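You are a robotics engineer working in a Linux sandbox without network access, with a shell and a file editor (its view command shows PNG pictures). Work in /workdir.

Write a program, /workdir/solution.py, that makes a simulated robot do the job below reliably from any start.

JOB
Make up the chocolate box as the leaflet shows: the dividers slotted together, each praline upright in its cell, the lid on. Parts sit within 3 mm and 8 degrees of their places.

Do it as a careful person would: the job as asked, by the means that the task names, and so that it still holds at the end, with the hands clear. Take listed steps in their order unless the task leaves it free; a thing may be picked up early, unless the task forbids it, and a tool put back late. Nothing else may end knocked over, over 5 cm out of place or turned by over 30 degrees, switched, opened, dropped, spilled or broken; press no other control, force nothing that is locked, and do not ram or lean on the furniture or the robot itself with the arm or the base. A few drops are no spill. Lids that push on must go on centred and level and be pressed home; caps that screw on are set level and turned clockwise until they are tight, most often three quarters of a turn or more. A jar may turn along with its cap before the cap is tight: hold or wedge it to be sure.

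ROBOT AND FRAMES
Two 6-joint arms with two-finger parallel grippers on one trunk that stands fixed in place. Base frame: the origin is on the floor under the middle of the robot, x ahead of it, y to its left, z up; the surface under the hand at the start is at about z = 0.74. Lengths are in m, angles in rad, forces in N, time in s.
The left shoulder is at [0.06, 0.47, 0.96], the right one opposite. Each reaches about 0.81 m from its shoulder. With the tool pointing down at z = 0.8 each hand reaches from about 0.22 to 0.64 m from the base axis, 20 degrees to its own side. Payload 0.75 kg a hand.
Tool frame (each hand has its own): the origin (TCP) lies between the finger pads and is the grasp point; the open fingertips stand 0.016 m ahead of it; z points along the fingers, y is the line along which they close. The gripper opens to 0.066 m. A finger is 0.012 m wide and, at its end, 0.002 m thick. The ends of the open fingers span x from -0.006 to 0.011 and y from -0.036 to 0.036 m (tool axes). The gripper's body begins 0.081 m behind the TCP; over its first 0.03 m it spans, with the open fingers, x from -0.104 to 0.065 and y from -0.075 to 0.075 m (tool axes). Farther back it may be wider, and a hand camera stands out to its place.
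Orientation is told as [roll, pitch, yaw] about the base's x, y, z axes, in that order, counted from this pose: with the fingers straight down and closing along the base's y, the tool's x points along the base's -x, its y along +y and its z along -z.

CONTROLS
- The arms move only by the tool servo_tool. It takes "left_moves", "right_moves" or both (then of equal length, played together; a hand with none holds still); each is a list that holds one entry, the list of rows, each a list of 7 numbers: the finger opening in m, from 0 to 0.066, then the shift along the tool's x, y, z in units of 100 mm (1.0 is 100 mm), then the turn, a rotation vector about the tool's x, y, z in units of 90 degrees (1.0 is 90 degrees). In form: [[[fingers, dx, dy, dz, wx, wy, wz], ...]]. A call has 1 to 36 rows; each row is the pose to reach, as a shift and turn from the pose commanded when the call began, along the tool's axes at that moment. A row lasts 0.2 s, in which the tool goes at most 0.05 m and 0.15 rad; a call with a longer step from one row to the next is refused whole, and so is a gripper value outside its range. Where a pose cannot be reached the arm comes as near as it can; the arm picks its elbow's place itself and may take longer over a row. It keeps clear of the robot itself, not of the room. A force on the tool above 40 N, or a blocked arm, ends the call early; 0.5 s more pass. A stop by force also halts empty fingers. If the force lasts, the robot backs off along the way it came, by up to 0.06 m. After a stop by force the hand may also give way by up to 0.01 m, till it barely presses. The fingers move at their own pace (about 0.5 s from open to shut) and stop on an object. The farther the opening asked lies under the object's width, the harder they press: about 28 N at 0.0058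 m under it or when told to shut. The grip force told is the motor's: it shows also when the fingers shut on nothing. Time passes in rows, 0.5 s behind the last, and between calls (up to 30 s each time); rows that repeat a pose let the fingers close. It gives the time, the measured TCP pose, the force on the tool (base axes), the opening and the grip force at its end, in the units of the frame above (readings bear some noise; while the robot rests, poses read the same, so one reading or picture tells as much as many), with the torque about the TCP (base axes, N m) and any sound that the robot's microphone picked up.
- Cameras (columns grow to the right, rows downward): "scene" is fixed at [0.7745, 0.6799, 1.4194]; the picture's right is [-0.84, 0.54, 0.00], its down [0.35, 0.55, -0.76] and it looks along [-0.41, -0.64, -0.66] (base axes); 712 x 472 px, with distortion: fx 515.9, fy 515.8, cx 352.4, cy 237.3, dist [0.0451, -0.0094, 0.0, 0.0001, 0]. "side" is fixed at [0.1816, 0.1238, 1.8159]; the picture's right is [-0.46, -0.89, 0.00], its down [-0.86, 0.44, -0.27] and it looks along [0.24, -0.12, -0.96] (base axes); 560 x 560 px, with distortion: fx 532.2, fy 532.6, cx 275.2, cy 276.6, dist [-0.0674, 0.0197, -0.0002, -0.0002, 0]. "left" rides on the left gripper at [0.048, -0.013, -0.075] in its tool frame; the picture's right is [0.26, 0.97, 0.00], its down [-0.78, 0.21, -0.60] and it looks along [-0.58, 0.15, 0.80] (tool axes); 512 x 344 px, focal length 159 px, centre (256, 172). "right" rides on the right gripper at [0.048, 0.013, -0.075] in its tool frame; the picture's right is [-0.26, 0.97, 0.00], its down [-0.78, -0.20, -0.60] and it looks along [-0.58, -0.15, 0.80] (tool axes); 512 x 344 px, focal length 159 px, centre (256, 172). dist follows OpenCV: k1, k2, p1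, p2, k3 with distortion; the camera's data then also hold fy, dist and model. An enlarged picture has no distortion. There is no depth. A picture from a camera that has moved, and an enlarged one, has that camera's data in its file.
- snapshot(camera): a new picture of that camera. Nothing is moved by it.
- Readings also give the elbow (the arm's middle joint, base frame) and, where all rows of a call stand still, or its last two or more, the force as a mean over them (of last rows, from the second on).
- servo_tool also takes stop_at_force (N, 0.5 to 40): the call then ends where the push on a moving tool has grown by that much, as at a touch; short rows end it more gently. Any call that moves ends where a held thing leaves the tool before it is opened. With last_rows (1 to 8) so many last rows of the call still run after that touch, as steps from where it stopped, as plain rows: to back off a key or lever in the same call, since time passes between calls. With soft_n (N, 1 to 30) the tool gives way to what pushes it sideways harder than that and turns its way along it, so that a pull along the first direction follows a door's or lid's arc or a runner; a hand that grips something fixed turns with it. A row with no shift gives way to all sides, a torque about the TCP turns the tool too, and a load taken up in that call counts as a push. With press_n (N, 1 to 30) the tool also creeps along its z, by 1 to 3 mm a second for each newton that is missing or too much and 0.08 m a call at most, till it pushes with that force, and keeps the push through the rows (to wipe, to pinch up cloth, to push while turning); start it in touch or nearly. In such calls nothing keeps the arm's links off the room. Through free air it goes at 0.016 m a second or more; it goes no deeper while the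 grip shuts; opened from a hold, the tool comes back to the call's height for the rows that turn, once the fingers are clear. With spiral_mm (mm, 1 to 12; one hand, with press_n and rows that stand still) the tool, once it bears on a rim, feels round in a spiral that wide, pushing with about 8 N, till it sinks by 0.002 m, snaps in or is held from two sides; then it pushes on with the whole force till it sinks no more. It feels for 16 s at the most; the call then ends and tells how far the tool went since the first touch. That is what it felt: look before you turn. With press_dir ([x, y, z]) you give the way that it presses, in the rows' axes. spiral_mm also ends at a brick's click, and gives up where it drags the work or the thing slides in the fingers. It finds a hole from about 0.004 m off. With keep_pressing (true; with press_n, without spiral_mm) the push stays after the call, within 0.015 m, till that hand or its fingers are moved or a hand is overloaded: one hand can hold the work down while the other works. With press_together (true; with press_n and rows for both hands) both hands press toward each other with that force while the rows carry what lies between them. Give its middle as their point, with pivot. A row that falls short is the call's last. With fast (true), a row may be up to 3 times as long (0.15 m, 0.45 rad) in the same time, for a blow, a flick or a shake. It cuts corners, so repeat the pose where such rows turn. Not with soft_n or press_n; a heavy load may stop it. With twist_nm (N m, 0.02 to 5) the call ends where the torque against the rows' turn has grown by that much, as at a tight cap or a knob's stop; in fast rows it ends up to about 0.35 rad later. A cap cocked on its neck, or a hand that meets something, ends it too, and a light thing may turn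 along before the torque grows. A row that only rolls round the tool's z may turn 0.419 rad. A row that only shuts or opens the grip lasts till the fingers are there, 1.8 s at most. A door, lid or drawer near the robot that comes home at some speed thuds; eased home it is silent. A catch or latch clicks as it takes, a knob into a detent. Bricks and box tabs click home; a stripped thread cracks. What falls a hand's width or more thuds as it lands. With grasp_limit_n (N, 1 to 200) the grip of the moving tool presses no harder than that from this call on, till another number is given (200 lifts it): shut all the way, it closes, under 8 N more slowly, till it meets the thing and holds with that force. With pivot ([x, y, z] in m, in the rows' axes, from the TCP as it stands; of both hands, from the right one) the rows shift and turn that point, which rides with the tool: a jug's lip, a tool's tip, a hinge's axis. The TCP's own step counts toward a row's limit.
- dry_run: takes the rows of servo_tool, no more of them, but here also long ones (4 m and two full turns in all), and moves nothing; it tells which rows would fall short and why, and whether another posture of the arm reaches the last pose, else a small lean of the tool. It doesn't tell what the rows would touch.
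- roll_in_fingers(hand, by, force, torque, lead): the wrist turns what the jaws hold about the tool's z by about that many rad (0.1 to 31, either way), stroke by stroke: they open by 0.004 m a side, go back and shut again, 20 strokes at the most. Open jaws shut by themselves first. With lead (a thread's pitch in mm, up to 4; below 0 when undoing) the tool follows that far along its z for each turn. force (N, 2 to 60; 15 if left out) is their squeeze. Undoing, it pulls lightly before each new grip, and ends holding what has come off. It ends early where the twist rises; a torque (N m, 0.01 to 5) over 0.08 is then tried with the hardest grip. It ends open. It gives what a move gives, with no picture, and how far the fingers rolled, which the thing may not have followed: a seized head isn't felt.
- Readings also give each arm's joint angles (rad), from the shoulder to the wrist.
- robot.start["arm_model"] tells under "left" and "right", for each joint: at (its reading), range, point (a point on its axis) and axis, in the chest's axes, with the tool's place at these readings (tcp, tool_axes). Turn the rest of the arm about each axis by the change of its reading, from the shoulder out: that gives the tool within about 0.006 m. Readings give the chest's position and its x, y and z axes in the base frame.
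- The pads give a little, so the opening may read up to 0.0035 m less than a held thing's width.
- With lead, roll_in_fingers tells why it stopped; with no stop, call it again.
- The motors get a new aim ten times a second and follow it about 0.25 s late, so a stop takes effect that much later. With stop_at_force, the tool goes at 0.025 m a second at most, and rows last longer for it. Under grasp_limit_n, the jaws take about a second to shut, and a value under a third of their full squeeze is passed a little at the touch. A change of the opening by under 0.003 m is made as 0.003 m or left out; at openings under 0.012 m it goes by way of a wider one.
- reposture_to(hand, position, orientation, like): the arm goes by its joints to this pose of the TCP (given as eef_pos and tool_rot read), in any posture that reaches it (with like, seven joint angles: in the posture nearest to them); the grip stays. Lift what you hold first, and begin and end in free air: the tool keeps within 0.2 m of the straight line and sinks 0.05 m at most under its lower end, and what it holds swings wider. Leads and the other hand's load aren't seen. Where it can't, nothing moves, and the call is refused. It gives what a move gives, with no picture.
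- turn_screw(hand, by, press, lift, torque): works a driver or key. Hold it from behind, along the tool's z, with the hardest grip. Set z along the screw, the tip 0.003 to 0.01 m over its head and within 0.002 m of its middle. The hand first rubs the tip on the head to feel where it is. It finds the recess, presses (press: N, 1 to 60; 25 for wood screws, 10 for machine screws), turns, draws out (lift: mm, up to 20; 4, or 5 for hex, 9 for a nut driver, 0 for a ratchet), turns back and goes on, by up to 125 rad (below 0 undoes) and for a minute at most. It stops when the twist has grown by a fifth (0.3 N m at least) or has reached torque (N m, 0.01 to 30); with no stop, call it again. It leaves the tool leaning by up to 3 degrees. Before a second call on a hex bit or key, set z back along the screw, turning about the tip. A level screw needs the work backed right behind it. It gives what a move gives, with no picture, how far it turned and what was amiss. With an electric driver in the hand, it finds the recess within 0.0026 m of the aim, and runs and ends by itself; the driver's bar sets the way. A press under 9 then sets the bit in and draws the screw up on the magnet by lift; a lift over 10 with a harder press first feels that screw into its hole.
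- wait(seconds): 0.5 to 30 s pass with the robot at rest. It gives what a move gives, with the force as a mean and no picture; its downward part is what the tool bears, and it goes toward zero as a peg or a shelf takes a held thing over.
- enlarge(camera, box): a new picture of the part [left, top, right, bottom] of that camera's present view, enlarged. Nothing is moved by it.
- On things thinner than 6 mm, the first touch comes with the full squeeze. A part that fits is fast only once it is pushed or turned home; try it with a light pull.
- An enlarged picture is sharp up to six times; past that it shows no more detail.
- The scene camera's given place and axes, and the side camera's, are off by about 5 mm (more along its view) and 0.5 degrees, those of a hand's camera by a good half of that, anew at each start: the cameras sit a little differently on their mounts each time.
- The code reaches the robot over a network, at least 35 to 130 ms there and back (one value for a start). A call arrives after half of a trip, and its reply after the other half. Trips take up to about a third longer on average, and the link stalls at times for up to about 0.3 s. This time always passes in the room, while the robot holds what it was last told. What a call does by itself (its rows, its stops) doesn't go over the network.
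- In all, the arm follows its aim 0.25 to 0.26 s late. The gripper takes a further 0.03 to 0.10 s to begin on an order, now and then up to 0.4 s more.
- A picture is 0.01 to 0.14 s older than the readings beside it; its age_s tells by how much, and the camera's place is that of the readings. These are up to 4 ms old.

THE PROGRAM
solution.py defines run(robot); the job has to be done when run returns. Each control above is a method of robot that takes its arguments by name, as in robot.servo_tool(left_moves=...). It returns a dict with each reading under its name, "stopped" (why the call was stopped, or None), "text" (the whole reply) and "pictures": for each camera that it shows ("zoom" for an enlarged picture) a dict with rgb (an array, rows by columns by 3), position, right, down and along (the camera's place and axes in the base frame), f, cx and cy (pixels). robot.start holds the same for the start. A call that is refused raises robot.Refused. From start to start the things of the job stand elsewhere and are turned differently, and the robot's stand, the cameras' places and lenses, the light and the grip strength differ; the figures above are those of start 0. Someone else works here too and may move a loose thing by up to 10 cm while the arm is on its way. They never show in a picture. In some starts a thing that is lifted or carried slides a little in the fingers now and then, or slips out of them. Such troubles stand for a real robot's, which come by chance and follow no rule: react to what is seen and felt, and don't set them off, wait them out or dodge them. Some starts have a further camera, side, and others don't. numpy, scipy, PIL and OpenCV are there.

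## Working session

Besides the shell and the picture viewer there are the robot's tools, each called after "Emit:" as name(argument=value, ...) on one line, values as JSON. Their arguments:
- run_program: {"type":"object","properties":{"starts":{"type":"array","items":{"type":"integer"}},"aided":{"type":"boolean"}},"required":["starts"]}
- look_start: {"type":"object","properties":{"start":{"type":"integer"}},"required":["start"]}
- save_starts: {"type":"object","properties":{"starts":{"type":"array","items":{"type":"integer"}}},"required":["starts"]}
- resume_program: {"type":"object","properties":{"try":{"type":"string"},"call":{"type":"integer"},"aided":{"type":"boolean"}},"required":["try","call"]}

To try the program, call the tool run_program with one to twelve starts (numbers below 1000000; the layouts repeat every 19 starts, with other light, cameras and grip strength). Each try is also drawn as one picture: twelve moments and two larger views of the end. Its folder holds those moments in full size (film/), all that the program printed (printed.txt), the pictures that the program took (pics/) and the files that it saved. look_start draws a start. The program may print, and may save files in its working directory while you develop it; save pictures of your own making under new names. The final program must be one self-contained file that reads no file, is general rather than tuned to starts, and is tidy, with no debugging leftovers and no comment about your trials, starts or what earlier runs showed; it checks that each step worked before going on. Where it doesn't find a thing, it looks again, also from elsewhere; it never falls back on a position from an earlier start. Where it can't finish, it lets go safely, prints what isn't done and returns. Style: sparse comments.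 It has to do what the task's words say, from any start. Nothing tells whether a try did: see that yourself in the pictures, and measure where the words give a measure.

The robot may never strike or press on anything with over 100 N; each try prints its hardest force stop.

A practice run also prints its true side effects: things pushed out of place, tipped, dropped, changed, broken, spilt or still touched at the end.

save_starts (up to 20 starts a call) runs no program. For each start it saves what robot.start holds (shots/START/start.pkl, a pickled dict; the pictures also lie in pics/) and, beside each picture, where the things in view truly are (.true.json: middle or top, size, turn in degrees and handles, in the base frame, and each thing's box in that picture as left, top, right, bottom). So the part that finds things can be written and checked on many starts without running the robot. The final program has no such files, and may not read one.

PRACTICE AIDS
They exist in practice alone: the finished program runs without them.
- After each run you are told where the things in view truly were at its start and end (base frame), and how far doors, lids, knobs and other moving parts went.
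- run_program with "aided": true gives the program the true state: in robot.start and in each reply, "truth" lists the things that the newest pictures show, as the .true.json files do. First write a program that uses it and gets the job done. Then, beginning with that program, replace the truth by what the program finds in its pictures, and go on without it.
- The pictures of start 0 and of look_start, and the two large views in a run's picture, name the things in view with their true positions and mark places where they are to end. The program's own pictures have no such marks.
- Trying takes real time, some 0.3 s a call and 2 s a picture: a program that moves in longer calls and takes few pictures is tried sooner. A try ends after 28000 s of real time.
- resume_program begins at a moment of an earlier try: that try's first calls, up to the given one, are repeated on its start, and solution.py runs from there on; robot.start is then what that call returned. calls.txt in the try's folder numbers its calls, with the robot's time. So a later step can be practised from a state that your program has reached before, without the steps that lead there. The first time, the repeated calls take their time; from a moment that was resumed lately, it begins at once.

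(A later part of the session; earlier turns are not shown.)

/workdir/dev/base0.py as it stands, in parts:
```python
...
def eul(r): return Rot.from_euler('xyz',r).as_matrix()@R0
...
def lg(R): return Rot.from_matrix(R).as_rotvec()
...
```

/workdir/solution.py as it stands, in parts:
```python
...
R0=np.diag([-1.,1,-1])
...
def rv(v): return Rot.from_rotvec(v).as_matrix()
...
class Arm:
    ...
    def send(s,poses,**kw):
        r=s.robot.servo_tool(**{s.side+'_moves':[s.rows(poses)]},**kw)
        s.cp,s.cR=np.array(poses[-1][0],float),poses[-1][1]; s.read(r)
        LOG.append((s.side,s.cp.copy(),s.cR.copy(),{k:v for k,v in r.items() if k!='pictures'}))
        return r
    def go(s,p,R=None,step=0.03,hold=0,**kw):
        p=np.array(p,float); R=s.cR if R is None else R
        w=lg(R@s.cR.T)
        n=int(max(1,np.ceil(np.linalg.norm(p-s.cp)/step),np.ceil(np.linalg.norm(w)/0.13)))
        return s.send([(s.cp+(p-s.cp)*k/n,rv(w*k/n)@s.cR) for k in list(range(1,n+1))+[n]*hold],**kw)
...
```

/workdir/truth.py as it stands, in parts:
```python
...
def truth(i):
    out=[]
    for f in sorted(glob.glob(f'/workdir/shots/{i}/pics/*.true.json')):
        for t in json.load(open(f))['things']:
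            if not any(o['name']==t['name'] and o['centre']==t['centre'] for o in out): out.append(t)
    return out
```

```bash
cd /workdir; d=$(ls -d runs/* | tail -1); ls $d $d/pics; cut -c1-170 $d/printed.txt
```

```text
runs/003_start2:
calls.txt
film
film.png
log.pkl
pics
printed.txt
solution.py

runs/003_start2/pics:
000_left.json
000_left.png
000_right.json
000_right.png
000_scene.json
000_scene.png
000_side.json
000_side.png
003_left.json
003_left.png
006_left.json
006_left.png
above t 2.0 cmd [465.  44. 860.] err [ 0.1 -0.1  2.8] rot [ 0.   -0.11  0.4 ] F [-14.9, 14.2, -1.3] [0.81, 1.028, 0.0, 0.548, 0.0, 1.566, 0.817] None
t: 2.0
left_eef_pos: [0.4651, 0.0439, 0.8628]
left_tool_rot: [0.0, -0.002, 0.007]
left_wrist_force: [-14.9, 14.2, -1.3]
left_ft_torque: [-0.12, -0.18, 0.02]
left_finger_gap: 0.0659
left_grip_force: 0.0
left_joint angles: [0.81, 1.028, 0.0, 0.548, 0.0, 1.566, 0.817]
left_elbow: [0.258, 0.2619, 1.0641]
right_eef_pos: [0.3785, -0.2736, 1.0306]
right_tool_rot: [-0.008, 0.012, 0.003]
right_wrist_force: [-0.9, 0.3, -0.4]
right_ft_torque: [-0.07, -0.04, 0.03]
right_finger_gap: 0.0659
right_grip_force: 0.1
right_joint angles: [0.553, 0.063, 0.0, 1.592, 0.0, 1.503, 0.55]
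right_elbow: [0.1259, -0.4287, 1.2561]
left joints allow a turn about the tool's z of: [3.84, -2.094]
chest position: [0.0001, 0.0, 0.9599]
chest axes: [[1.0, 0.0, 0.0], [0.0, 1.0, 0.0], [0.0, 0.0, 1.0]] dict_keys(['stopped', 'text', 't', 'left_eef_pos', 'left_tool_rot', 'left_wrist_force', 'left_ft_torque', 
wait t 4.5 cmd [465.  44. 860.] err [ 0.5 -0.5  2.5] rot [-0.11 -0.11  0.4 ] F [-13.0, 13.7, -0.4] [0.81, 1.031, 0.0, 0.543, 0.0, 1.566, 0.817] None
low t 5.5 cmd [465.  44. 810.] err [ 2.1 -2.   7.4] rot [-0.4  -0.52  0.4 ] F [1.3, -1.7, 3.8] [0.812, 1.059, 0.0, 0.637, 0.0, 1.435, 0.817] None
ax0 1 t 6.4 cmd [466.  44. 810.] err [ 0.3 -1.2  2.9] rot [-0.11 -0.23  0.4 ] F [-14.0, 15.3, 0.3] [0.812, 1.066, 0.0, 0.639, 0.0, 1.433, 0.817] None
ax0 1 t 7.1 cmd [467.  44. 810.] err [-0.3 -1.6  2.6] rot [-0.11 -0.17  0.29] F [-16.1, 15.3, 0.6] [0.812, 1.072, 0.0, 0.628, 0.0, 1.438, 0.815] None
ax0 1 t 7.9 cmd [468.  44. 810.] err [-1.2 -1.8  3. ] rot [-0.11 -0.11  0.29] F [-15.1, 15.1, 0.9] [0.81, 1.077, 0.0, 0.618, 0.0, 1.445, 0.815] None
ax0 1 t 8.6 cmd [469.  44. 810.] err [-1.1 -2.   2.6] rot [-0.11 -0.11  0.29] F [-15.3, 16.5, 0.4] [0.81, 1.082, 0.0, 0.611, 0.0, 1.449, 0.813] None
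ax0 1 t 9.4 cmd [470.  44. 810.] err [-1.2 -2.2  2.6] rot [-0.11 -0.17  0.29] F [-14.1, 16.5, 0.6] [0.808, 1.087, 0.0, 0.599, 0.0, 1.452, 0.813] None
ax0 1 t 10.2 cmd [471.  44. 810.] err [-0.7 -2.4  2.8] rot [-0.11 -0.11  0.29] F [-14.4, 14.7, 0.3] [0.806, 1.098, 0.0, 0.576, 0.0, 1.464, 0.812] None
ax0 1 t 10.9 cmd [472.  44. 810.] err [-1.1 -2.2  2.9] rot [-0.11 -0.17  0.29] F [-7.4, 8.0, 1.4] [0.806, 1.1, 0.0, 0.574, 0.0, 1.466, 0.81] None
ax0 1 t 11.8 cmd [473.  44. 810.] err [-0.9 -2.2  2.5] rot [-0.11 -0.11  0.29] F [-15.8, 15.2, 0.7] [0.805, 1.11, 0.0, 0.555, 0.0, 1.475, 0.808] None
ax0 1 t 12.6 cmd [474.  44. 810.] err [-0.4 -2.6  2.8] rot [-0.11 -0.17  0.29] F [-9.1, 7.5, 1.5] [0.803, 1.121, 0.0, 0.534, 0.0, 1.485, 0.806] None
ax0 1 t 13.4 cmd [475.  44. 810.] err [-0.7 -2.1  2.4] rot [-0.11 -0.17  0.29] F [-16.2, 15.3, 0.4] [0.801, 1.121, 0.0, 0.534, 0.0, 1.484, 0.805] None
ax0 -1 t 14.1 cmd [474.  44. 810.] err [ 0.4 -2.1  2.4] rot [-0.11 -0.17  0.29] F [-14.4, 15.2, 1.4] [0.801, 1.121, 0.0, 0.534, 0.0, 1.484, 0.805] None
ax0 -1 t 14.9 cmd [473.  44. 810.] err [ 0.5 -0.8 -0.8] rot [0.11 0.   0.29] F [8.4, -8.8, 1.3] [0.801, 1.122, 0.0, 0.541, 0.0, 1.48, 0.805] None
ax0 -1 t 15.7 cmd [472.  44. 810.] err [ 0.8 -0.4 -3.1] rot [0.17 0.17 0.29] F [10.7, -10.4, 1.0] [0.801, 1.122, 0.0, 0.548, 0.0, 1.478, 0.805] None
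ax0 -1 t 16.4 cmd [471.  44. 810.] err [-0.   1.4 -9.4] rot [0.69 0.57 0.28] F [15.8, -16.6, -1.9] [0.801, 1.124, 0.0, 0.567, 0.0, 1.468, 0.805] None
ax0 -1 t 17.2 cmd [470.  44. 810.] err [ -1.    2.4 -14.2] rot [1.03 0.92 0.22] F [19.8, -20.1, -4.9] [0.803, 1.122, 0.0, 0.585, 0.0, 1.457, 0.805] None
ax0 -1 t 17.9 cmd [469.  44. 810.] err [ -0.4   1.9 -13.5] rot [0.92 0.8  0.22] F [19.0, -18.1, -4.7] [0.805, 1.122, 0.0, 0.585, 0.0, 1.457, 0.806] None
ax0 -1 t 18.7 cmd [468.  44. 810.] err [ -0.4   2.3 -13.6] rot [0.91 0.92 0.22] F [19.1, -19.6, -3.8] [0.805, 1.115, 0.0, 0.599, 0.0, 1.45, 0.806] None
ax0 -1 t 19.4 cmd [467.  44. 810.] err [ -0.9   2.5 -13.3] rot [1.03 0.92 0.22] F [19.0, -20.0, -4.4] [0.806, 1.107, 0.0, 0.614, 0.0, 1.445, 0.808] None
ax0 -1 t 20.2 cmd [466.  44. 810.] err [ -0.5   2.2 -13.6] rot [1.03 0.92 0.22] F [18.9, -19.7, -3.9] [0.808, 1.105, 0.0, 0.618, 0.0, 1.442, 0.81] None
ax0 -1 t 21.0 cmd [465.  44. 810.] err [ -0.6   2.3 -12.6] rot [0.92 0.8  0.22] F [18.2, -18.7, -3.4] [0.808, 1.094, 0.0, 0.635, 0.0, 1.435, 0.812] None
ax1 1 t 21.7 cmd [465.  45. 810.] err [ -1.5   1.8 -13.4] rot [0.92 0.8  0.22] F [19.0, -18.8, -3.2] [0.81, 1.089, 0.0, 0.649, 0.0, 1.426, 0.812] None
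ax1 1 t 22.5 cmd [465.  46. 810.] err [ -1.8   1.7 -13.4] rot [0.91 0.92 0.22] F [18.4, -19.6, -4.1] [0.81, 1.084, 0.0, 0.661, 0.0, 1.421, 0.812] None
ax1 1 t 23.2 cmd [465.  47. 810.] err [ -1.9   0.7 -13.3] rot [0.91 0.92 0.22] F [17.5, -17.4, -4.5] [0.81, 1.082, 0.0, 0.661, 0.0, 1.421, 0.812] None
ax1 1 t 24.0 cmd [465.  48. 810.] err [ -2.6   0.4 -13.6] rot [1.03 0.92 0.22] F [19.1, -20.1, -4.6] [0.81, 1.077, 0.0, 0.674, 0.0, 1.414, 0.812] None
ax1 1 t 24.8 cmd [465.  49. 810.] err [ -2.8   0.  -13.2] rot [0.91 0.92 0.22] F [17.5, -19.4, -4.8] [0.808, 1.07, 0.0, 0.688, 0.0, 1.407, 0.812] None
ax1 1 t 25.5 cmd [465.  50. 810.] err [ -3.1  -0.2 -12.9] rot [0.91 0.8  0.28] F [19.1, -19.0, -4.4] [0.808, 1.065, 0.0, 0.696, 0.0, 1.403, 0.812] None
ax1 1 t 26.3 cmd [465.  51. 810.] err [ -2.4   0.3 -12.9] rot [0.91 0.8  0.28] F [17.9, -19.6, -4.6] [0.805, 1.059, 0.0, 0.705, 0.0, 1.398, 0.81] None
ax1 1 t 27.0 cmd [465.  52. 810.] err [ -2.3  -0.  -13.3] rot [0.91 0.8  0.28] F [17.9, -19.0, -4.6] [0.805, 1.058, 0.0, 0.712, 0.0, 1.395, 0.808] None
ax1 1 t 27.8 cmd [465.  53. 810.] err [ -2.6  -0.  -12.9] rot [0.91 0.92 0.28] F [17.3, -19.3, -4.5] [0.803, 1.052, 0.0, 0.719, 0.0, 1.393, 0.806] None
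ax1 1 t 28.6 cmd [465.  54. 810.] err [ -3.2  -0.  -13.2] rot [1.03 0.92 0.28] F [17.4, -18.5, -4.6] [0.803, 1.045, 0.0, 0.733, 0.0, 1.386, 0.806] None
ax1 -1 t 29.4 cmd [465.  53. 810.] err [ -3.1   1.5 -12.6] rot [0.91 0.92 0.28] F [-2.5, 1.5, -4.8] [0.803, 1.044, 0.0, 0.738, 0.0, 1.384, 0.806] None
ax1 -1 t 30.2 cmd [465.  52. 810.] err [ -3.    2.4 -12.3] rot [0.91 0.92 0.28] F [-1.5, 0.9, -4.4] [0.803, 1.042, 0.0, 0.737, 0.0, 1.384, 0.806] None
ax1 -1 t 30.9 cmd [465.  51. 810.] err [-1.7  1.8 -8.2] rot [0.57 0.63 0.28] F [-4.1, 5.3, -2.4] [0.803, 1.042, 0.0, 0.724, 0.0, 1.391, 0.806] None
ax1 -1 t 31.7 cmd [465.  50. 810.] err [-1.5  2.6 -7.7] rot [0.57 0.63 0.28] F [-5.8, 4.9, -2.3] [0.803, 1.042, 0.0, 0.723, 0.0, 1.391, 0.806] None
ax1 -1 t 32.4 cmd [465.  49. 810.] err [ 0.6  0.3 -0.5] rot [ 0.   -0.    0.17] F [-9.8, 10.1, 0.1] [0.803, 1.04, 0.0, 0.7, 0.0, 1.401, 0.806] None
ax1 -1 t 33.2 cmd [465.  48. 810.] err [0.9 0.1 2. ] rot [-0.11 -0.11  0.17] F [-13.8, 14.2, 0.1] [0.805, 1.04, 0.0, 0.693, 0.0, 1.405, 0.806] None
ax1 -1 t 33.9 cmd [465.  47. 810.] err [0.7 0.3 2.7] rot [-0.11 -0.11  0.17] F [-14.6, 15.0, 0.8] [0.806, 1.042, 0.0, 0.689, 0.0, 1.408, 0.808] None
ax1 -1 t 34.7 cmd [465.  46. 810.] err [0.8 0.  2.2] rot [-0.11 -0.11  0.17] F [-14.9, 14.8, 0.8] [0.806, 1.051, 0.0, 0.672, 0.0, 1.417, 0.81] None
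ax1 -1 t 35.5 cmd [465.  45. 810.] err [0.9 0.9 2.3] rot [-0.11 -0.11  0.17] F [-14.0, 14.8, 0.8] [0.808, 1.051, 0.0, 0.672, 0.0, 1.417, 0.81] None
ax1 -1 t 36.2 cmd [465.  44. 810.] err [1.3 0.4 2.5] rot [-0.17 -0.23  0.17] F [-15.7, 16.3, 0.6] [0.808, 1.059, 0.0, 0.654, 0.0, 1.424, 0.812] None
ax2 1 t 37.0 cmd [465.  44. 811.] err [ 0.9 -0.1  1.5] rot [-0.17 -0.23  0.17] F [-6.4, 7.4, -0.1] [0.81, 1.059, 0.0, 0.653, 0.0, 1.424, 0.812] None
ax2 1 t 37.8 cmd [465.  44. 812.] err [0.7 0.2 0.8] rot [-0.11 -0.11  0.17] F [-12.1, 13.8, -0.4] [0.81, 1.059, 0.0, 0.651, 0.0, 1.428, 0.812] None
ax2 1 t 38.6 cmd [465.  44. 813.] err [ 0.9 -0.2  1.2] rot [-0.11 -0.11  0.17] F [-8.4, 7.9, 0.7] [0.81, 1.059, 0.0, 0.648, 0.0, 1.433, 0.812] None
ax2 1 t 39.4 cmd [465.  44. 814.] err [ 0.8 -0.1  0.2] rot [-0.11 -0.11  0.17] F [-4.0, 4.9, 0.9] [0.81, 1.059, 0.0, 0.648, 0.0, 1.433, 0.812] None
ax2 1 t 40.1 cmd [465.  44. 815.] err [ 0.8 -0.1  2. ] rot [-0.11 -0.11  0.17] F [-13.7, 14.2, -0.2] [0.81, 1.059, 0.0, 0.639, 0.0, 1.442, 0.812] None
ax2 1 t 40.9 cmd [465.  44. 816.] err [ 0.8 -0.2  1.1] rot [-0.11 -0.    0.23] F [3.2, -3.6, 2.5] [0.81, 1.061, 0.0, 0.637, 0.0, 1.443, 0.812] None
ax2 1 t 41.6 cmd [465.  44. 817.] err [ 0.7 -0.2 -0. ] rot [ 0.   -0.    0.23] F [-0.1, -0.4, 0.6] [0.81, 1.059, 0.0, 0.637, 0.0, 1.443, 0.812] None
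ax2 1 t 42.4 cmd [465.  44. 818.] err [ 0.7 -0.1 -1. ] rot [ 0.   -0.    0.23] F [0.7, 0.2, 0.7] [0.81, 1.059, 0.0, 0.637, 0.0, 1.443, 0.812] None
ax2 1 t 43.1 cmd [465.  44. 819.] err [ 0.4  0.1 -2. ] rot [0.11 0.11 0.17] F [0.2, -0.1, -1.1] [0.81, 1.059, 0.0, 0.637, 0.0, 1.445, 0.812] None
ax2 1 t 43.9 cmd [465.  44. 820.] err [ 0.1  0.5 -1.9] rot [0.23 0.23 0.17] F [-11.2, 11.8, -1.0] [0.81, 1.059, 0.0, 0.635, 0.0, 1.452, 0.812] None
ax2 -1 t 44.7 cmd [465.  44. 819.] err [ 0.8 -0.3  0.8] rot [ 0.   -0.    0.17] F [-13.0, 13.5, -0.6] [0.81, 1.059, 0.0, 0.63, 0.0, 1.454, 0.812] None
ax2 -1 t 45.4 cmd [465.  44. 818.] err [ 1.1 -0.5  0.7] rot [-0.11 -0.    0.23] F [7.7, -6.1, 1.4] [0.81, 1.061, 0.0, 0.632, 0.0, 1.45, 0.812] None
ax2 -1 t 46.2 cmd [465.  44. 817.] err [ 1.1 -0.5  1.5] rot [-0.11 -0.11  0.23] F [3.3, -3.2, 2.4] [0.81, 1.061, 0.0, 0.632, 0.0, 1.449, 0.812] None
ax2 -1 t 46.9 cmd [465.  44. 816.] err [ 1.3 -0.8  2.4] rot [-0.11 -0.11  0.23] F [3.6, -3.4, 2.3] [0.81, 1.061, 0.0, 0.632, 0.0, 1.447, 0.812] None
ax2 -1 t 47.7 cmd [465.  44. 815.] err [ 1.3 -0.8  3.3] rot [-0.23 -0.12  0.23] F [-5.8, 7.7, 0.3] [0.81, 1.059, 0.0, 0.632, 0.0, 1.445, 0.812] None
ax2 -1 t 48.5 cmd [465.  44. 814.] err [ 1.3 -0.8  4.2] rot [-0.11 -0.11  0.23] F [-3.4, 2.2, 2.3] [0.81, 1.061, 0.0, 0.632, 0.0, 1.445, 0.812] None
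ax2 -1 t 49.2 cmd [465.  44. 813.] err [ 1.3 -1.2  5.2] rot [-0.17 -0.17  0.23] F [-2.2, 3.4, 2.3] [0.81, 1.061, 0.0, 0.632, 0.0, 1.443, 0.812] None
ax2 -1 t 50.0 cmd [465.  44. 812.] err [ 1.3 -1.   3.6] rot [-0.17 -0.17  0.23] F [5.5, -5.2, 1.6] [0.81, 1.061, 0.0, 0.639, 0.0, 1.435, 0.812] None
ax2 -1 t 50.7 cmd [465.  44. 811.] err [ 1.2 -1.   3.4] rot [-0.17 -0.17  0.23] F [4.9, -5.1, 1.7] [0.81, 1.061, 0.0, 0.642, 0.0, 1.433, 0.812] None
ax2 -1 t 51.5 cmd [465.  44. 810.] err [ 1.2 -0.9  4.3] rot [-0.17 -0.17  0.11] F [-10.0, 11.1, 2.4] [0.81, 1.061, 0.0, 0.644, 0.0, 1.431, 0.812] None
39.03159308433533
```

```bash
cd /workdir; d=runs/003_start2; python3 -c "
import cv2,numpy as np
a=[cv2.resize(cv2.imread('$d/pics/%s_left.png'%k),None,fx=1.6,fy=1.6,interpolation=cv2.INTER_CUBIC) for k in ['003','006']]
cv2.imwrite('v/a.png',np.hstack(a))
"; cat $d/pics/006_left.json
```

```text
{"position": [0.4183, 0.0285, 0.8917], "right": [-0.2648, 0.9643, -0.0096], "down": [0.7693, 0.2173, 0.6008], "along": [0.5815, 0.1517, -0.7994], "f": 159.4, "cx": 256.0, "cy": 172.0, "age_s": 0.049}
```

View /workdir/v/a.png

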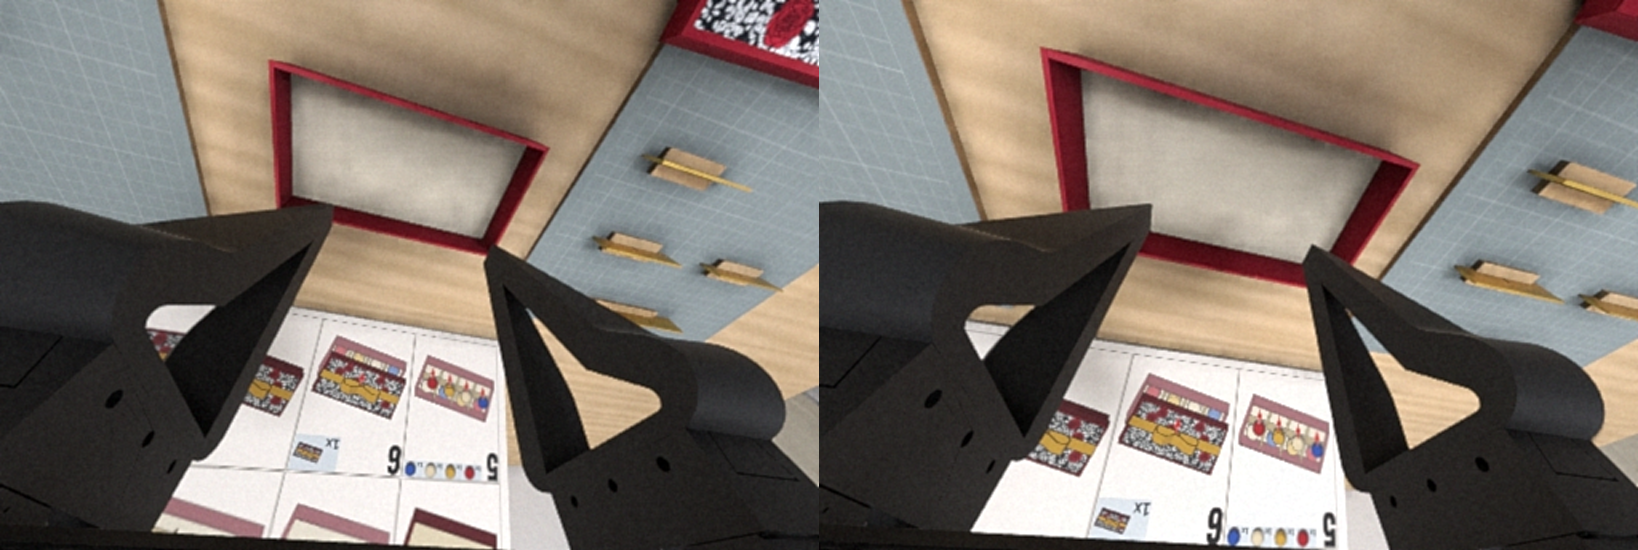

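```bash
cd /workdir; cat > dev/kin0.py <<'E'
JI=[0,1,3,4,5,6]
def rodr(a,t):
    K=np.array([[0,-a[2],a[1]],[a[2],0,-a[0]],[-a[1],a[0],0]])
    return np.eye(3)+np.sin(t)*K+(1-np.cos(t))*K@K
class Kin:
    def __init__(s,start,side):
        m=start['arm_model'][side]
        c=np.array(start['chest position']); A=np.array(start['chest axes']).T
        c=np.round(c,3); A=np.eye(3)
        s.at=np.array(m['at'])[JI]; s.pt=np.array(m['point'])[JI]@A.T+c
        ax=np.array(m['axis'])[JI]@A.T; s.ax=ax/np.linalg.norm(ax,axis=1)[:,None]
        s.tcp=A@m['tcp']+c; s.R=Rot.from_matrix(A@np.array(m['tool_axes']).T).as_matrix()
        s.lim=np.array(m['range'])[JI]
    def fk(s,q,jac=False):
        R=np.eye(3); t=np.zeros(3); ax=[];pt=[]
        for a,p,d in zip(s.ax,s.pt,q-s.at):
            ax.append(R@a); pt.append(R@p+t)
            Q=rodr(a,d); t=R@(p-Q@p)+t; R=R@Q
        p=R@s.tcp+t
        if not jac: return p,R@s.R
        ax=np.array(ax)
        return p,R@s.R,np.vstack([np.cross(ax,p-np.array(pt)).T,ax.T])
    def ik(s,p,R,q):
        q=np.array(q,float)
        for _ in range(60):
            p0,Rr,J=s.fk(q,True); e=np.r_[p-p0,lg(R@Rr.T)]
            if np.abs(e).max()<1e-7: break
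            d=np.linalg.solve(J.T@J+1e-6*np.eye(6),J.T@e); q+=d*min(1,0.4/np.abs(d).max())
        return q
E
cat dev/base0.py dev/kin0.py > dev/b.py; cd dev; python3 -c "
from b import *
s=pickle.load(open('../shots/2/start.pkl','rb')); K=Kin(s,'left')
L=pickle.load(open('../runs/003_start2/log.pkl','rb'))
np.set_printoptions(suppress=True,linewidth=200,precision=2)
for i,(sd,cp,cR,r) in enumerate(L):
    q=np.array(r['left_joint angles'])[JI]; p,R,J=K.fk(q,True)
    qc=K.ik(cp,cR,q); qm=K.ik(np.array(r['left_eef_pos']),eul(r['left_tool_rot']),q)
    tau=J.T@np.r_[r['left_wrist_force'],r['left_ft_torque']]
    if i%2==0: print(i,(p-r['left_eef_pos'])*1e3,np.degrees(qc-q),tau)
"
```

```text
0 [ 0.08  0.58 -0.07] [ 0.03  0.15  0.23  0.03 -0.37 -0.42] [0.57 2.55 4.32 0.15 3.9  0.02]
2 [-0.69 -0.47  0.25] [-0.15  0.14  0.33  0.03 -0.23 -0.49] [-0.22  2.62  4.64 -0.13  3.9   0.  ]
4 [ 0.35  0.22 -0.09] [-0.18  0.11  0.34  0.03 -0.33 -0.52] [0.31 2.41 4.58 0.04 4.06 0.  ]
6 [0.31 0.28 0.07] [-0.2   0.18  0.16  0.03 -0.1  -0.54] [-0.73  2.59  4.65 -0.29  4.08  0.01]
8 [-0.18  0.31 -0.48] [-0.23  0.1   0.26  0.03 -0.24 -0.51] [-0.16  0.8   2.12 -0.11  2.2   0.04]
10 [-0.06  0.35 -0.9 ] [-0.19 -0.38  1.12  0.03 -0.62 -0.42] [0.77 0.79 2.14 0.23 2.29 0.03]
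12 [ 0.14  0.53 -0.5 ] [-0.08 -0.38  1.12  0.03 -0.56 -0.36] [-0.18  2.06  4.09 -0.08  3.98  0.04]
14 [0.25 0.37 0.23] [ 0.06 -1.16  1.75  0.03 -0.93 -0.23] [-0.21 -2.6  -3.44 -0.15 -2.7  -0.05]
16 [ 0.07 -0.03  0.35] [ 0.08 -1.83  0.96  0.03 -0.39 -0.09] [-0.14 -1.52 -5.13 -0.08 -5.44 -0.03]
18 [ 0.05 -0.14 -0.26] [ 0.11 -2.06  1.42  0.03 -0.61 -0.  ] [-0.07 -2.04 -5.31 -0.07 -5.27 -0.04]
20 [-0.09 -0.25  0.03] [ 0.08 -2.1   1.53  0.03 -0.75 -0.09] [-0.03 -1.94 -5.32 -0.01 -5.24 -0.  ]
22 [-0.22 -0.32  0.08] [-0.03 -1.77  0.93  0.03 -0.41 -0.2 ] [-0.46 -2.28 -5.52 -0.18 -5.14 -0.01]
24 [-0.42 -0.59  0.56] [-0.17 -1.95  1.39  0.03 -0.69 -0.34] [-0.38 -1.19 -4.68 -0.16 -4.75 -0.01]
26 [-0.11  0.42 -0.46] [-0.19 -1.82  0.95  0.03 -0.44 -0.48] [ 0.44 -1.24 -5.04  0.1  -5.   -0.  ]
28 [ 0.21 -0.12  0.66] [-0.15 -1.73  1.03  0.03 -0.44 -0.5 ] [ 0.4  -1.47 -5.33  0.1  -5.15 -0.  ]
30 [0.22 0.06 0.64] [-0.18 -1.84  1.25  0.03 -0.66 -0.41] [ 0.53 -1.36 -5.18  0.18 -4.96  0.03]
32 [-0.57 -0.11 -0.56] [-0.18 -1.38  0.16  0.03 -0.15 -0.41] [ 0.45  3.    1.89  0.09  0.31 -0.01]
34 [-0.19 -0.25  0.28] [-0.04 -0.75 -0.06  0.03 -0.04 -0.27] [-0.42  2.2   2.18 -0.15  1.08  0.  ]
36 [0.58 0.08 0.81] [ 0.1  -0.1   0.26  0.03 -0.09 -0.13] [ 0.04  1.9   3.34 -0.06  2.66 -0.02]
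38 [-0.07  0.11 -0.3 ] [ 0.06  0.34 -0.21  0.03  0.05 -0.11] [ 0.11  2.42  4.75  0.05  3.98 -0.02]
40 [-0.38 -0.07 -0.14] [ 0.08  0.41 -0.39  0.03  0.1  -0.09] [-0.06  2.32  4.53 -0.03  3.84  0.  ]
42 [ 0.18 -0.36  0.61] [ 0.03  0.19  0.04  0.03  0.13 -0.14] [-0.25  1.3   2.2  -0.09  1.75 -0.03]
44 [-0.22  0.17  0.39] [ 0.03  0.07  0.18  0.03 -0.12 -0.14] [ 0.38  1.03  2.33  0.08  2.07 -0.01]
46 [ 0.12 -0.19  0.27] [ 0.03 -0.05  0.54  0.03 -0.36 -0.14] [0.06 2.74 4.55 0.04 3.74 0.02]
48 [ 0.41 -0.29  0.86] [ 0.03 -0.17  0.49  0.03 -0.15 -0.14] [ 0.26 -0.5  -0.34  0.06 -0.16 -0.05]
50 [ 0.44 -0.3   0.86] [ 0.03 -0.28  0.33  0.03  0.02 -0.14] [-0.01  0.38  0.04 -0.03 -0.27 -0.03]
52 [-0.06  0.2   0.15] [ 0.03 -0.28  0.73  0.03 -0.5  -0.14] [ 0.09  2.76  4.36  0.03  3.52 -0.03]
54 [-0.2   0.23 -0.33] [ 0.03 -0.28  0.78  0.03 -0.49 -0.14] [-0.1  -1.84 -1.58 -0.07 -0.7  -0.01]
56 [ 0.35 -0.26  1.05] [ 0.03 -0.05  0.94  0.03 -0.54 -0.14] [-0.62  1.12  2.12 -0.2   1.86 -0.03]
58 [ 0.43  0.06 -0.02] [ 0.03 -0.05  1.09  0.03 -0.69 -0.14] [-0.45 -0.57  0.48 -0.16  1.02  0.01]
60 [0.27 0.13 0.8 ] [ 0.03  0.07  0.67  0.03 -0.39 -0.14] [ 0.   -1.79 -1.97 -0.01 -1.18 -0.02]
```

```bash
cd /workdir; cat dev/b.py > solution.py; cat >> solution.py <<'E'
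def Rz(a): return rv([0,0,a])
def run(robot):
    T={t['name']:t for t in robot.start['truth']}
    L=Arm(robot,'left'); K=Kin(robot.start,'left')
    b=np.array(T['chocolate box']['centre']); yaw=np.radians(T['chocolate box']['yaw']+90); yaw=(yaw+np.pi/2)%np.pi-np.pi/2
    R=Rz(yaw)@R0
    p=np.array([b[0],b[1],0.84])+Rz(yaw)@[0.035,0.01,0]
    L.go(p+[0,0,0.06],R); L.go(p,hold=2)
    q0=K.ik(p,R,np.array(L.r['left_joint angles'])[JI])
    out=[]
    t0=time.time()
    def snap(tag,q):
        r=robot.snapshot(camera='left'); out.append((tag,q.copy(),{k:v for k,v in L.r.items() if k!='pictures'},r['pictures']['left']))
    for j,amp,st in [(0,0.8,0.16),(1,1.5,0.3),(2,1.5,0.3),(3,1.0,0.25),(4,1.0,0.25),(5,0.8,0.2)]:
        n=int(round(amp/st))
        for k in [n+3]+list(range(n,-n-1,-1))+[-n-3]+list(range(-n,n+1))+[0]:
            q=q0.copy(); q[j]+=np.radians(k*st)
            L.send([K.fk(q)]*2); snap(j,q)
    pickle.dump(out,open('sweep.pkl','wb'))
    print(time.time()-t0,len(out))
E
```

```text
(no output)
```

Emit:
run_program(starts=[11,15], aided=true)

```text
start 11: the program ran to its end; ended at 157 s after 278 calls; force stops 0; side effects: none; picture: runs/004_start11/film.png
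truly, at the start (base frame, m): chocolate box middle [0.428, 0.139, 0.755], turned -126.0 degrees; long divider middle [0.517, 0.431, 0.756], turned -79.0 degrees; short divider middle [0.433, 0.496, 0.756], turned -79.0 degrees; short divider middle [0.455, 0.378, 0.756], turned -79.0 degrees; short divider middle [0.393, 0.356, 0.756], turned -79.0 degrees; red praline middle [0.558, 0.011, 0.754], turned -88.0 degrees; gold praline middle [0.312, -0.265, 0.756], turned -143.0 degrees; blue praline middle [0.399, -0.248, 0.757], turned 4.0 degrees; white praline middle [0.31, -0.035, 0.756], turned 141.0 degrees; blue praline middle [0.363, -0.205, 0.757], turned -176.0 degrees; white praline middle [0.473, -0.224, 0.756], turned -6.0 degrees; gold praline middle [0.472, -0.013, 0.756], turned 63.0 degrees; red praline middle [0.274, -0.144, 0.756], turned 13.0 degrees; chocolate box lid middle [0.303, 0.51, 0.765], turned 91.0 degrees; chocolate box parts board middle [0.407, -0.141, 0.743], turned -88.0 degrees; chocolate box parts board middle [0.4, 0.429, 0.746], turned -79.0 degrees
truly, at the end (base frame, m): chocolate box middle [0.428, 0.139, 0.755], turned -126.0 degrees; long divider middle [0.517, 0.431, 0.756], turned -79.0 degrees; short divider middle [0.433, 0.496, 0.756], turned -79.0 degrees; short divider middle [0.455, 0.378, 0.756], turned -79.0 degrees; short divider middle [0.393, 0.356, 0.756], turned -79.0 degrees; red praline middle [0.558, 0.011, 0.754], turned -88.0 degrees; gold praline middle [0.312, -0.265, 0.756], turned -143.0 degrees; blue praline middle [0.399, -0.248, 0.757], turned 4.0 degrees; white praline middle [0.31, -0.035, 0.756], turned 141.0 degrees; blue praline middle [0.363, -0.205, 0.757], turned -176.0 degrees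; white praline middle [0.473, -0.224, 0.756], turned -6.0 degrees; gold praline middle [0.472, -0.013, 0.756], turned 63.0 degrees; red praline middle [0.274, -0.144, 0.756], turned 13.0 degrees; chocolate box lid middle [0.303, 0.51, 0.765], turned 91.0 degrees; chocolate box leaflet middle [0.717, 0.215, 0.873], turned -95.0 degrees; chocolate box parts board middle [0.407, -0.141, 0.743], turned -88.0 degrees
117.77822422981262 138

start 15: the program ran to its end; ended at 146 s after 278 calls; force stops 0; side effects: none; picture: runs/004_start15/film.png
truly, at the start (base frame, m): chocolate box middle [0.475, 0.146, 0.755], turned -54.0 degrees; long divider middle [0.563, 0.42, 0.756], turned -90.0 degrees; short divider middle [0.493, 0.5, 0.756], turned -90.0 degrees; short divider middle [0.493, 0.38, 0.756], turned -90.0 degrees; short divider middle [0.428, 0.37, 0.756], turned -90.0 degrees; red praline middle [0.454, -0.141, 0.756], turned -175.0 degrees; gold praline middle [0.516, -0.061, 0.756], turned -81.0 degrees; blue praline middle [0.473, -0.265, 0.757], turned 0.0 degrees; white praline middle [0.429, -0.269, 0.756], turned -166.0 degrees; blue praline middle [0.345, -0.084, 0.757], turned -169.0 degrees; white praline middle [0.567, -0.067, 0.756], turned -76.0 degrees; gold praline middle [0.314, 0.015, 0.752], turned 179.0 degrees; red praline middle [0.411, 0.004, 0.754], turned -44.0 degrees; chocolate box lid middle [0.35, 0.44, 0.765], turned -90.0 degrees; chocolate box parts board middle [0.429, -0.145, 0.743], turned -91.0 degrees; chocolate box parts board middle [0.448, 0.44, 0.746], turned -90.0 degrees
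truly, at the end (base frame, m): chocolate box middle [0.475, 0.146, 0.755], turned -54.0 degrees; long divider middle [0.563, 0.42, 0.756], turned -90.0 degrees; short divider middle [0.493, 0.5, 0.756], turned -90.0 degrees; short divider middle [0.493, 0.38, 0.756], turned -90.0 degrees; short divider middle [0.428, 0.37, 0.756], turned -90.0 degrees; red praline middle [0.454, -0.141, 0.756], turned -175.0 degrees; gold praline middle [0.516, -0.061, 0.756], turned -81.0 degrees; blue praline middle [0.473, -0.265, 0.757], turned 0.0 degrees; white praline middle [0.429, -0.269, 0.756], turned -166.0 degrees; blue praline middle [0.345, -0.084, 0.757], turned -169.0 degrees; white praline middle [0.567, -0.067, 0.756], turned -76.0 degrees; gold praline middle [0.314, 0.015, 0.752], turned 179.0 degrees; red praline middle [0.411, 0.004, 0.754], turned -44.0 degrees; chocolate box lid middle [0.35, 0.44, 0.765], turned -90.0 degrees; chocolate box leaflet middle [0.776, 0.096, 0.873], turned -88.0 degrees; chocolate box parts board middle [0.448, 0.44, 0.746], turned -90.0 degrees
115.5012366771698 138
```

```bash
cd /workdir; ls runs; ls -la runs/*11 | head -20; df -h /workdir | tail -1
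```

```text
002_start3
003_start2
004_start11
004_start15
total 73184
drwxr-xr-x 4 agent agent     4096 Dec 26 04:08 .
drwxr-xr-x 6 agent agent     4096 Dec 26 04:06 ..
-rw-r--r-- 1 agent agent     5822 Jan  1  1970 calls.txt
drwxr-xr-x 2 agent agent     4096 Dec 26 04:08 film
-rw-r--r-- 1 agent agent  1343087 Jan  1  1970 film.png
drwxr-xr-x 2 agent agent    12288 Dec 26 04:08 pics
-rw-r--r-- 1 agent agent       23 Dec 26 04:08 printed.txt
-rw-r--r-- 1 agent agent     3739 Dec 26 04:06 solution.py
-rw-r--r-- 1 agent agent 73553581 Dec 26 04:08 sweep.pkl
/dev/vda        252G  1.7G   80G   3% /
```

```bash
cd /workdir/dev; cat > vis0.py <<'E'
class Pose:
    def __init__(s,p=(0,0,0),R=np.eye(3)): s.p,s.R=np.array(p,float),np.array(R,float)
    def __matmul__(s,o): return Pose(s.p+s.R@o.p,s.R@o.R) if isinstance(o,Pose) else np.asarray(o)@s.R.T+s.p
    @property
    def inv(s): return Pose(-s.R.T@s.p,s.R.T)
    def __repr__(s): return '<%s %s>'%((s.p*1e3).round(2),np.degrees(lg(s.R)).round(2))
def Rz(a): return rv([0,0,a])
class View:
    def __init__(s,pic):
        s.rgb=pic['rgb'].astype(np.float32)
        s.pose=Pose(pic['position'],Rot.from_matrix(np.array([pic['right'],pic['down'],pic['along']]).T).as_matrix())
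        s.f=pic['f']; s.c=np.array([pic['cx'],pic['cy']]); s.h,s.w=s.rgb.shape[:2]
    def project(s,P):
        q=s.pose.inv@P
        return q[...,:2]/np.maximum(q[...,2:],1e-4)*s.f+s.c-PIX
    def rays(s,u):
        x=(np.asarray(u)+PIX-s.c)/s.f
        return np.concatenate([x,np.ones(x.shape[:-1]+(1,))],-1)@s.pose.R.T
    def at(s,u):
        u=np.asarray(u,np.float32); m=u.reshape(-1,u.shape[-2],2)
        return cv2.remap(s.rgb,m[...,0],m[...,1],cv2.INTER_LINEAR,borderMode=cv2.BORDER_REPLICATE).reshape(u.shape[:-1]+(3,))
PIX=0.5
RED,CREAM,GOLD=1,2,3
class Shape:
    def __init__(s,blocks):
        s.lo=np.array([b[0] for b in blocks])*1e-3; s.hi=np.array([b[1] for b in blocks])*1e-3; s.mat=np.array([b[2] for b in blocks])
        e=[]
        for lo,hi in zip(s.lo,s.hi):
            for k in range(3):
                for a in (lo,hi):
                    for b in (lo,hi):
                        p=np.empty(3); p[(k+1)%3]=a[(k+1)%3]; p[(k+2)%3]=b[(k+2)%3]; q=p.copy(); p[k]=lo[k]; q[k]=hi[k]; e.append((p,q))
        s.edges=np.array(e)
    def samples(s,step):
        P,D=[],[]
        for p,q in s.edges:
            L=np.linalg.norm(q-p); n=max(1,int(round(L/step)))
            P.append(p+(q-p)*((np.arange(n)+.5)/n)[:,None]); D.append(np.tile((q-p)/L,(n,1)))
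        return np.vstack(P),np.vstack(D)
    def cast(s,pose,o,d):
        o=pose.inv@o; d=d@pose.R; d=np.where(np.abs(d)<1e-9,1e-9,d)[:,None]
        a,b=(s.lo-o)/d,(s.hi-o)/d
        t0,t1=np.minimum(a,b).max(-1),np.maximum(a,b).min(-1)
        t=np.where((t0<t1)&(t0>0),t0,np.inf); k=t.argmin(1); t=t.min(1)
        return t,np.where(np.isfinite(t),s.mat[k],0)
def box_shape(L=81.5,W=41.5,H=30,w=2.5,fl=3):
    return Shape([((-L,-W,0),(L,-W+w,H),RED),((-L,W-w,0),(L,W,H),RED),((-L,-W+w,0),(-L+w,W-w,H),RED),((L-w,-W+w,0),(L,W-w,H),RED),((-L+w,-W+w,0),(L-w,W-w,fl),CREAM)])
def chroma(c):
    l=np.log(c+12.)
    return l[...,0]-l[...,1],l[...,1]-l[...,2]
def likeness(c,mat):
    a,b=chroma(c)
    if mat==RED: return np.clip((a-0.35)/0.45,0,1)
    return np.clip((b-0.42)/0.3,0,1)*np.clip((0.8-a)/0.2,0,1)
def contour(view,shape,pose,mat,step,others=()):
    P,D=shape.samples(step); W=pose@P
    z=(view.pose.inv@W)[:,2]
    u=view.project(W); t=view.project(W+D@pose.R.T*1e-4)-u; ln=np.linalg.norm(t,axis=1)
    ok=(z>0.02)&(ln>0.15e-4*view.f/np.maximum(z,.02))&(u>3).all(1)&(u<[view.w-4,view.h-4]).all(1)
    P,u,t,z=P[ok],u[ok],t[ok]/ln[ok,None],z[ok]; n=np.c_[-t[:,1],t[:,0]]
    side=[]
    for sg in (-1,1):
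        d=view.rays(u+sg*n*(2e-5*view.f/z)[:,None]); T,M=shape.cast(pose,view.pose.p,d)
        for sh,po in others:
            T2,M2=sh.cast(po,view.pose.p,d); M=np.where(T2<T,M2,M); T=np.minimum(T,T2)
        side.append((T,M))
    (Ta,Ma),(Tb,Mb)=side
    ok=((Ma==mat)!=(Mb==mat))&(np.minimum(Ta,Tb)>z-6e-4)
    n=np.where((Ma==mat)[:,None],n,-n)
    return P[ok],u[ok],n[ok],z[ok]
def find_edges(view,u,n,mat,reach):
    g=2.0; k=int(np.ceil(reach+g+1))*2; x=np.arange(-k,k+1)*.5; t=np.c_[-n[:,1],n[:,0]]
    pts=u[:,None]+x[None,:,None]*n[:,None]
    c=sum(view.at(pts+a*t[:,None]) for a in (-1,0,1))/3
    like=likeness(c,mat); m=int(g*2); sl=lambda A,o:A[:,m+1+o:A.shape[1]-m-1+o]
    xs=x[m+1:-m-1]
    grad=np.linalg.norm(sl(c,1)-sl(c,-1),axis=-1)
    lit=sl(c,m).max(-1)>62
    drop=np.maximum(sl(like,-m),sl(like,-m//2))-sl(like,m)
    score=np.where(drop>0.35,drop*np.minimum(grad,60),0)*np.exp(-0.5*(xs/(reach*.9))**2)
    j=score.argmax(1); i=np.arange(len(u)); ok=(score[i,j]>3)&lit[i,j]
    j=j+m+1; win=c[i[:,None],j[:,None]+np.arange(-m-1,m+2)]
    d=win[:,-2]-win[:,1]; pr=((win-win[:,1:2])*d[:,None]).sum(-1)/((d*d).sum(-1)[:,None]+1e-6)
    gr=np.maximum(pr[:,2:]-pr[:,:-2],0); gr=np.maximum(gr-0.35*gr.max(1,keepdims=True),0)
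    off=x[j]+(gr*np.arange(-m,m+1)*.5).sum(1)/(gr.sum(1)+1e-6)
    e=u+off[:,None]*n
    return off,ok&(e>2).all(1)&(e<[view.w-3,view.h-3]).all(1)
def fit(views,shape,pose,mat,sig,reaches=(8,4,2,1),step=0.002,others=(),dbg=None):
    prior=pose; Wp=1/np.array(sig)
    for reach in reaches:
        obs=[]; total=0
        for v in views:
            P,u,n,z=contour(v,shape,pose,mat,step,others)
            if not len(P): continue
            off,ok=find_edges(v,u,n,mat,max(2.,reach*1e-3*v.f/np.median(z))); total+=len(P)
            obs.append((v,P[ok],(u+off[:,None]*n)[ok],n[ok]))
        if sum(len(o[1]) for o in obs)<8: return pose,0.,np.eye(6)
        for it in range(8):
            A,r,px=[],[],[]
            for v,P,e,n in obs:
                q=v.pose.inv@(pose@P); z=q[:,2]
                g=np.c_[n,-(n*q[:,:2]).sum(1)/z]@v.pose.R.T@pose.R
                A.append(np.c_[g,np.cross(P,g)]); r.append(((e-v.project(pose@P))*n).sum(1)*z/v.f); px.append(z/v.f)
            A,r,px=np.vstack(A),np.concatenate(r),np.concatenate(px)
            sd=np.hypot(0.3*px,1e-4); sc=np.maximum(1.5*sd,reach*1e-3*0.5*0.7**it)
            w=1/(1+(r/sc)**2)**2/sd**2*0.25
            rel=pose.inv@prior; H=A.T@(A*w[:,None])+np.diag(Wp**2)
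            d=np.linalg.solve(H,A.T@(w*r)+Wp**2*np.r_[rel.p,lg(rel.R)])
            pose=pose@Pose(d[:3],rv(d[3:]))
    if dbg is not None: dbg.update(obs=obs,r=r,px=px)
    return pose,(np.abs(r)<2.5*sd).sum()/total,np.linalg.inv(H)
def draw(view,items,obs=None,k=2):
    im=cv2.resize(view.rgb.astype(np.uint8)[...,::-1],None,fx=k,fy=k,interpolation=cv2.INTER_CUBIC)
    for shape,pose,mat in items:
        P,u,n,z=contour(view,shape,pose,mat,0.001)
        for a in u: cv2.circle(im,tuple(np.round(((a+.5)*k-.5)*16).astype(int)),8,(0,255,0),-1,cv2.LINE_AA,4)
    for v,P,e,n in obs or []:
        if v is view:
            for a in e: cv2.circle(im,tuple(np.round(((a+.5)*k-.5)*16).astype(int)),12,(255,0,0),-1,cv2.LINE_AA,4)
    return im
E
cat base0.py kin0.py vis0.py > b.py; cat > t1.py <<'E'
from b import *
import sys; sys.path.append('..'); from truth import truth
np.set_printoptions(suppress=True,linewidth=200,precision=2)
ims=[]
for st in (11,15):
    out=pickle.load(open(f'../runs/004_start{st}/sweep.pkl','rb'))
    t=[t for t in truth(st) if t['name']=='chocolate box'][0]
    B=Pose([*t['centre'][:2],0.74],Rz(np.radians(t['yaw'])))
    v=View(out[0][3]); dbg={}
    t0=time.time()
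    p,q,C=fit([v],box_shape(),B,RED,[.02,.02,.02,.1,.1,.1],reaches=(20,12,8,4,2,1),dbg=dbg)
    print(time.time()-t0,B.inv@p,q,np.sqrt(np.diag(C))*1e3,np.std(dbg['r'])*1e3)
    ims.append(draw(v,[(box_shape(),p,RED)],dbg['obs'],3)[100:800,400:1250])
    for kw in [dict(w=w,fl=fl) for w in (2,2.5,3) for fl in (2,3,4,5)]:
        p2,q,C=fit([v],box_shape(**kw),p,RED,[.02,.02,.02,.1,.1,.1],reaches=(2,1),dbg=dbg); print(kw,q.round(2),np.mean(np.minimum(np.abs(dbg['r'])*1e3,.6)).round(3),end='; ')
cv2.imwrite('../v/a.png',np.hstack(ims))
E
python3 t1.py
```

```text
0.04289603233337402 <[2.88 1.15 2.58] [ 0.3  -0.73  2.67]> 0.9948979591836735 [0.09 0.05 0.1  2.74 3.42 0.96] 0.20619069944327448
{'w': 2, 'fl': 2} 0.94 0.14; {'w': 2, 'fl': 3} 1.0 0.146; {'w': 2, 'fl': 4} 0.87 0.192; {'w': 2, 'fl': 5} 0.77 0.247; {'w': 2.5, 'fl': 2} 0.72 0.276; {'w': 2.5, 'fl': 3} 0.99 0.224; {'w': 2.5, 'fl': 4} 1.0 0.077; {'w': 2.5, 'fl': 5} 1.0 0.13; {'w': 3, 'fl': 2} 0.61 0.304; {'w': 3, 'fl': 3} 0.68 0.286; {'w': 3, 'fl': 4} 0.75 0.256; {'w': 3, 'fl': 5} 1.0 0.172; 0.042406320571899414 <[ 2.9  -2.36 -1.74] [ 0.65 -1.7   2.14]> 0.7861771058315334 [0.09 0.04 0.1  2.3  3.64 0.75] 0.4495695256716265
{'w': 2, 'fl': 2} 0.86 0.2; {'w': 2, 'fl': 3} 0.91 0.157; {'w': 2, 'fl': 4} 0.9 0.197; {'w': 2, 'fl': 5} 0.81 0.281; {'w': 2.5, 'fl': 2} 0.74 0.251; {'w': 2.5, 'fl': 3} 0.79 0.217; {'w': 2.5, 'fl': 4} 0.92 0.175; {'w': 2.5, 'fl': 5} 0.91 0.127; {'w': 3, 'fl': 2} 0.63 0.287; {'w': 3, 'fl': 3} 0.66 0.27; {'w': 3, 'fl': 4} 0.69 0.249; {'w': 3, 'fl': 5} 0.78 0.226; 
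```

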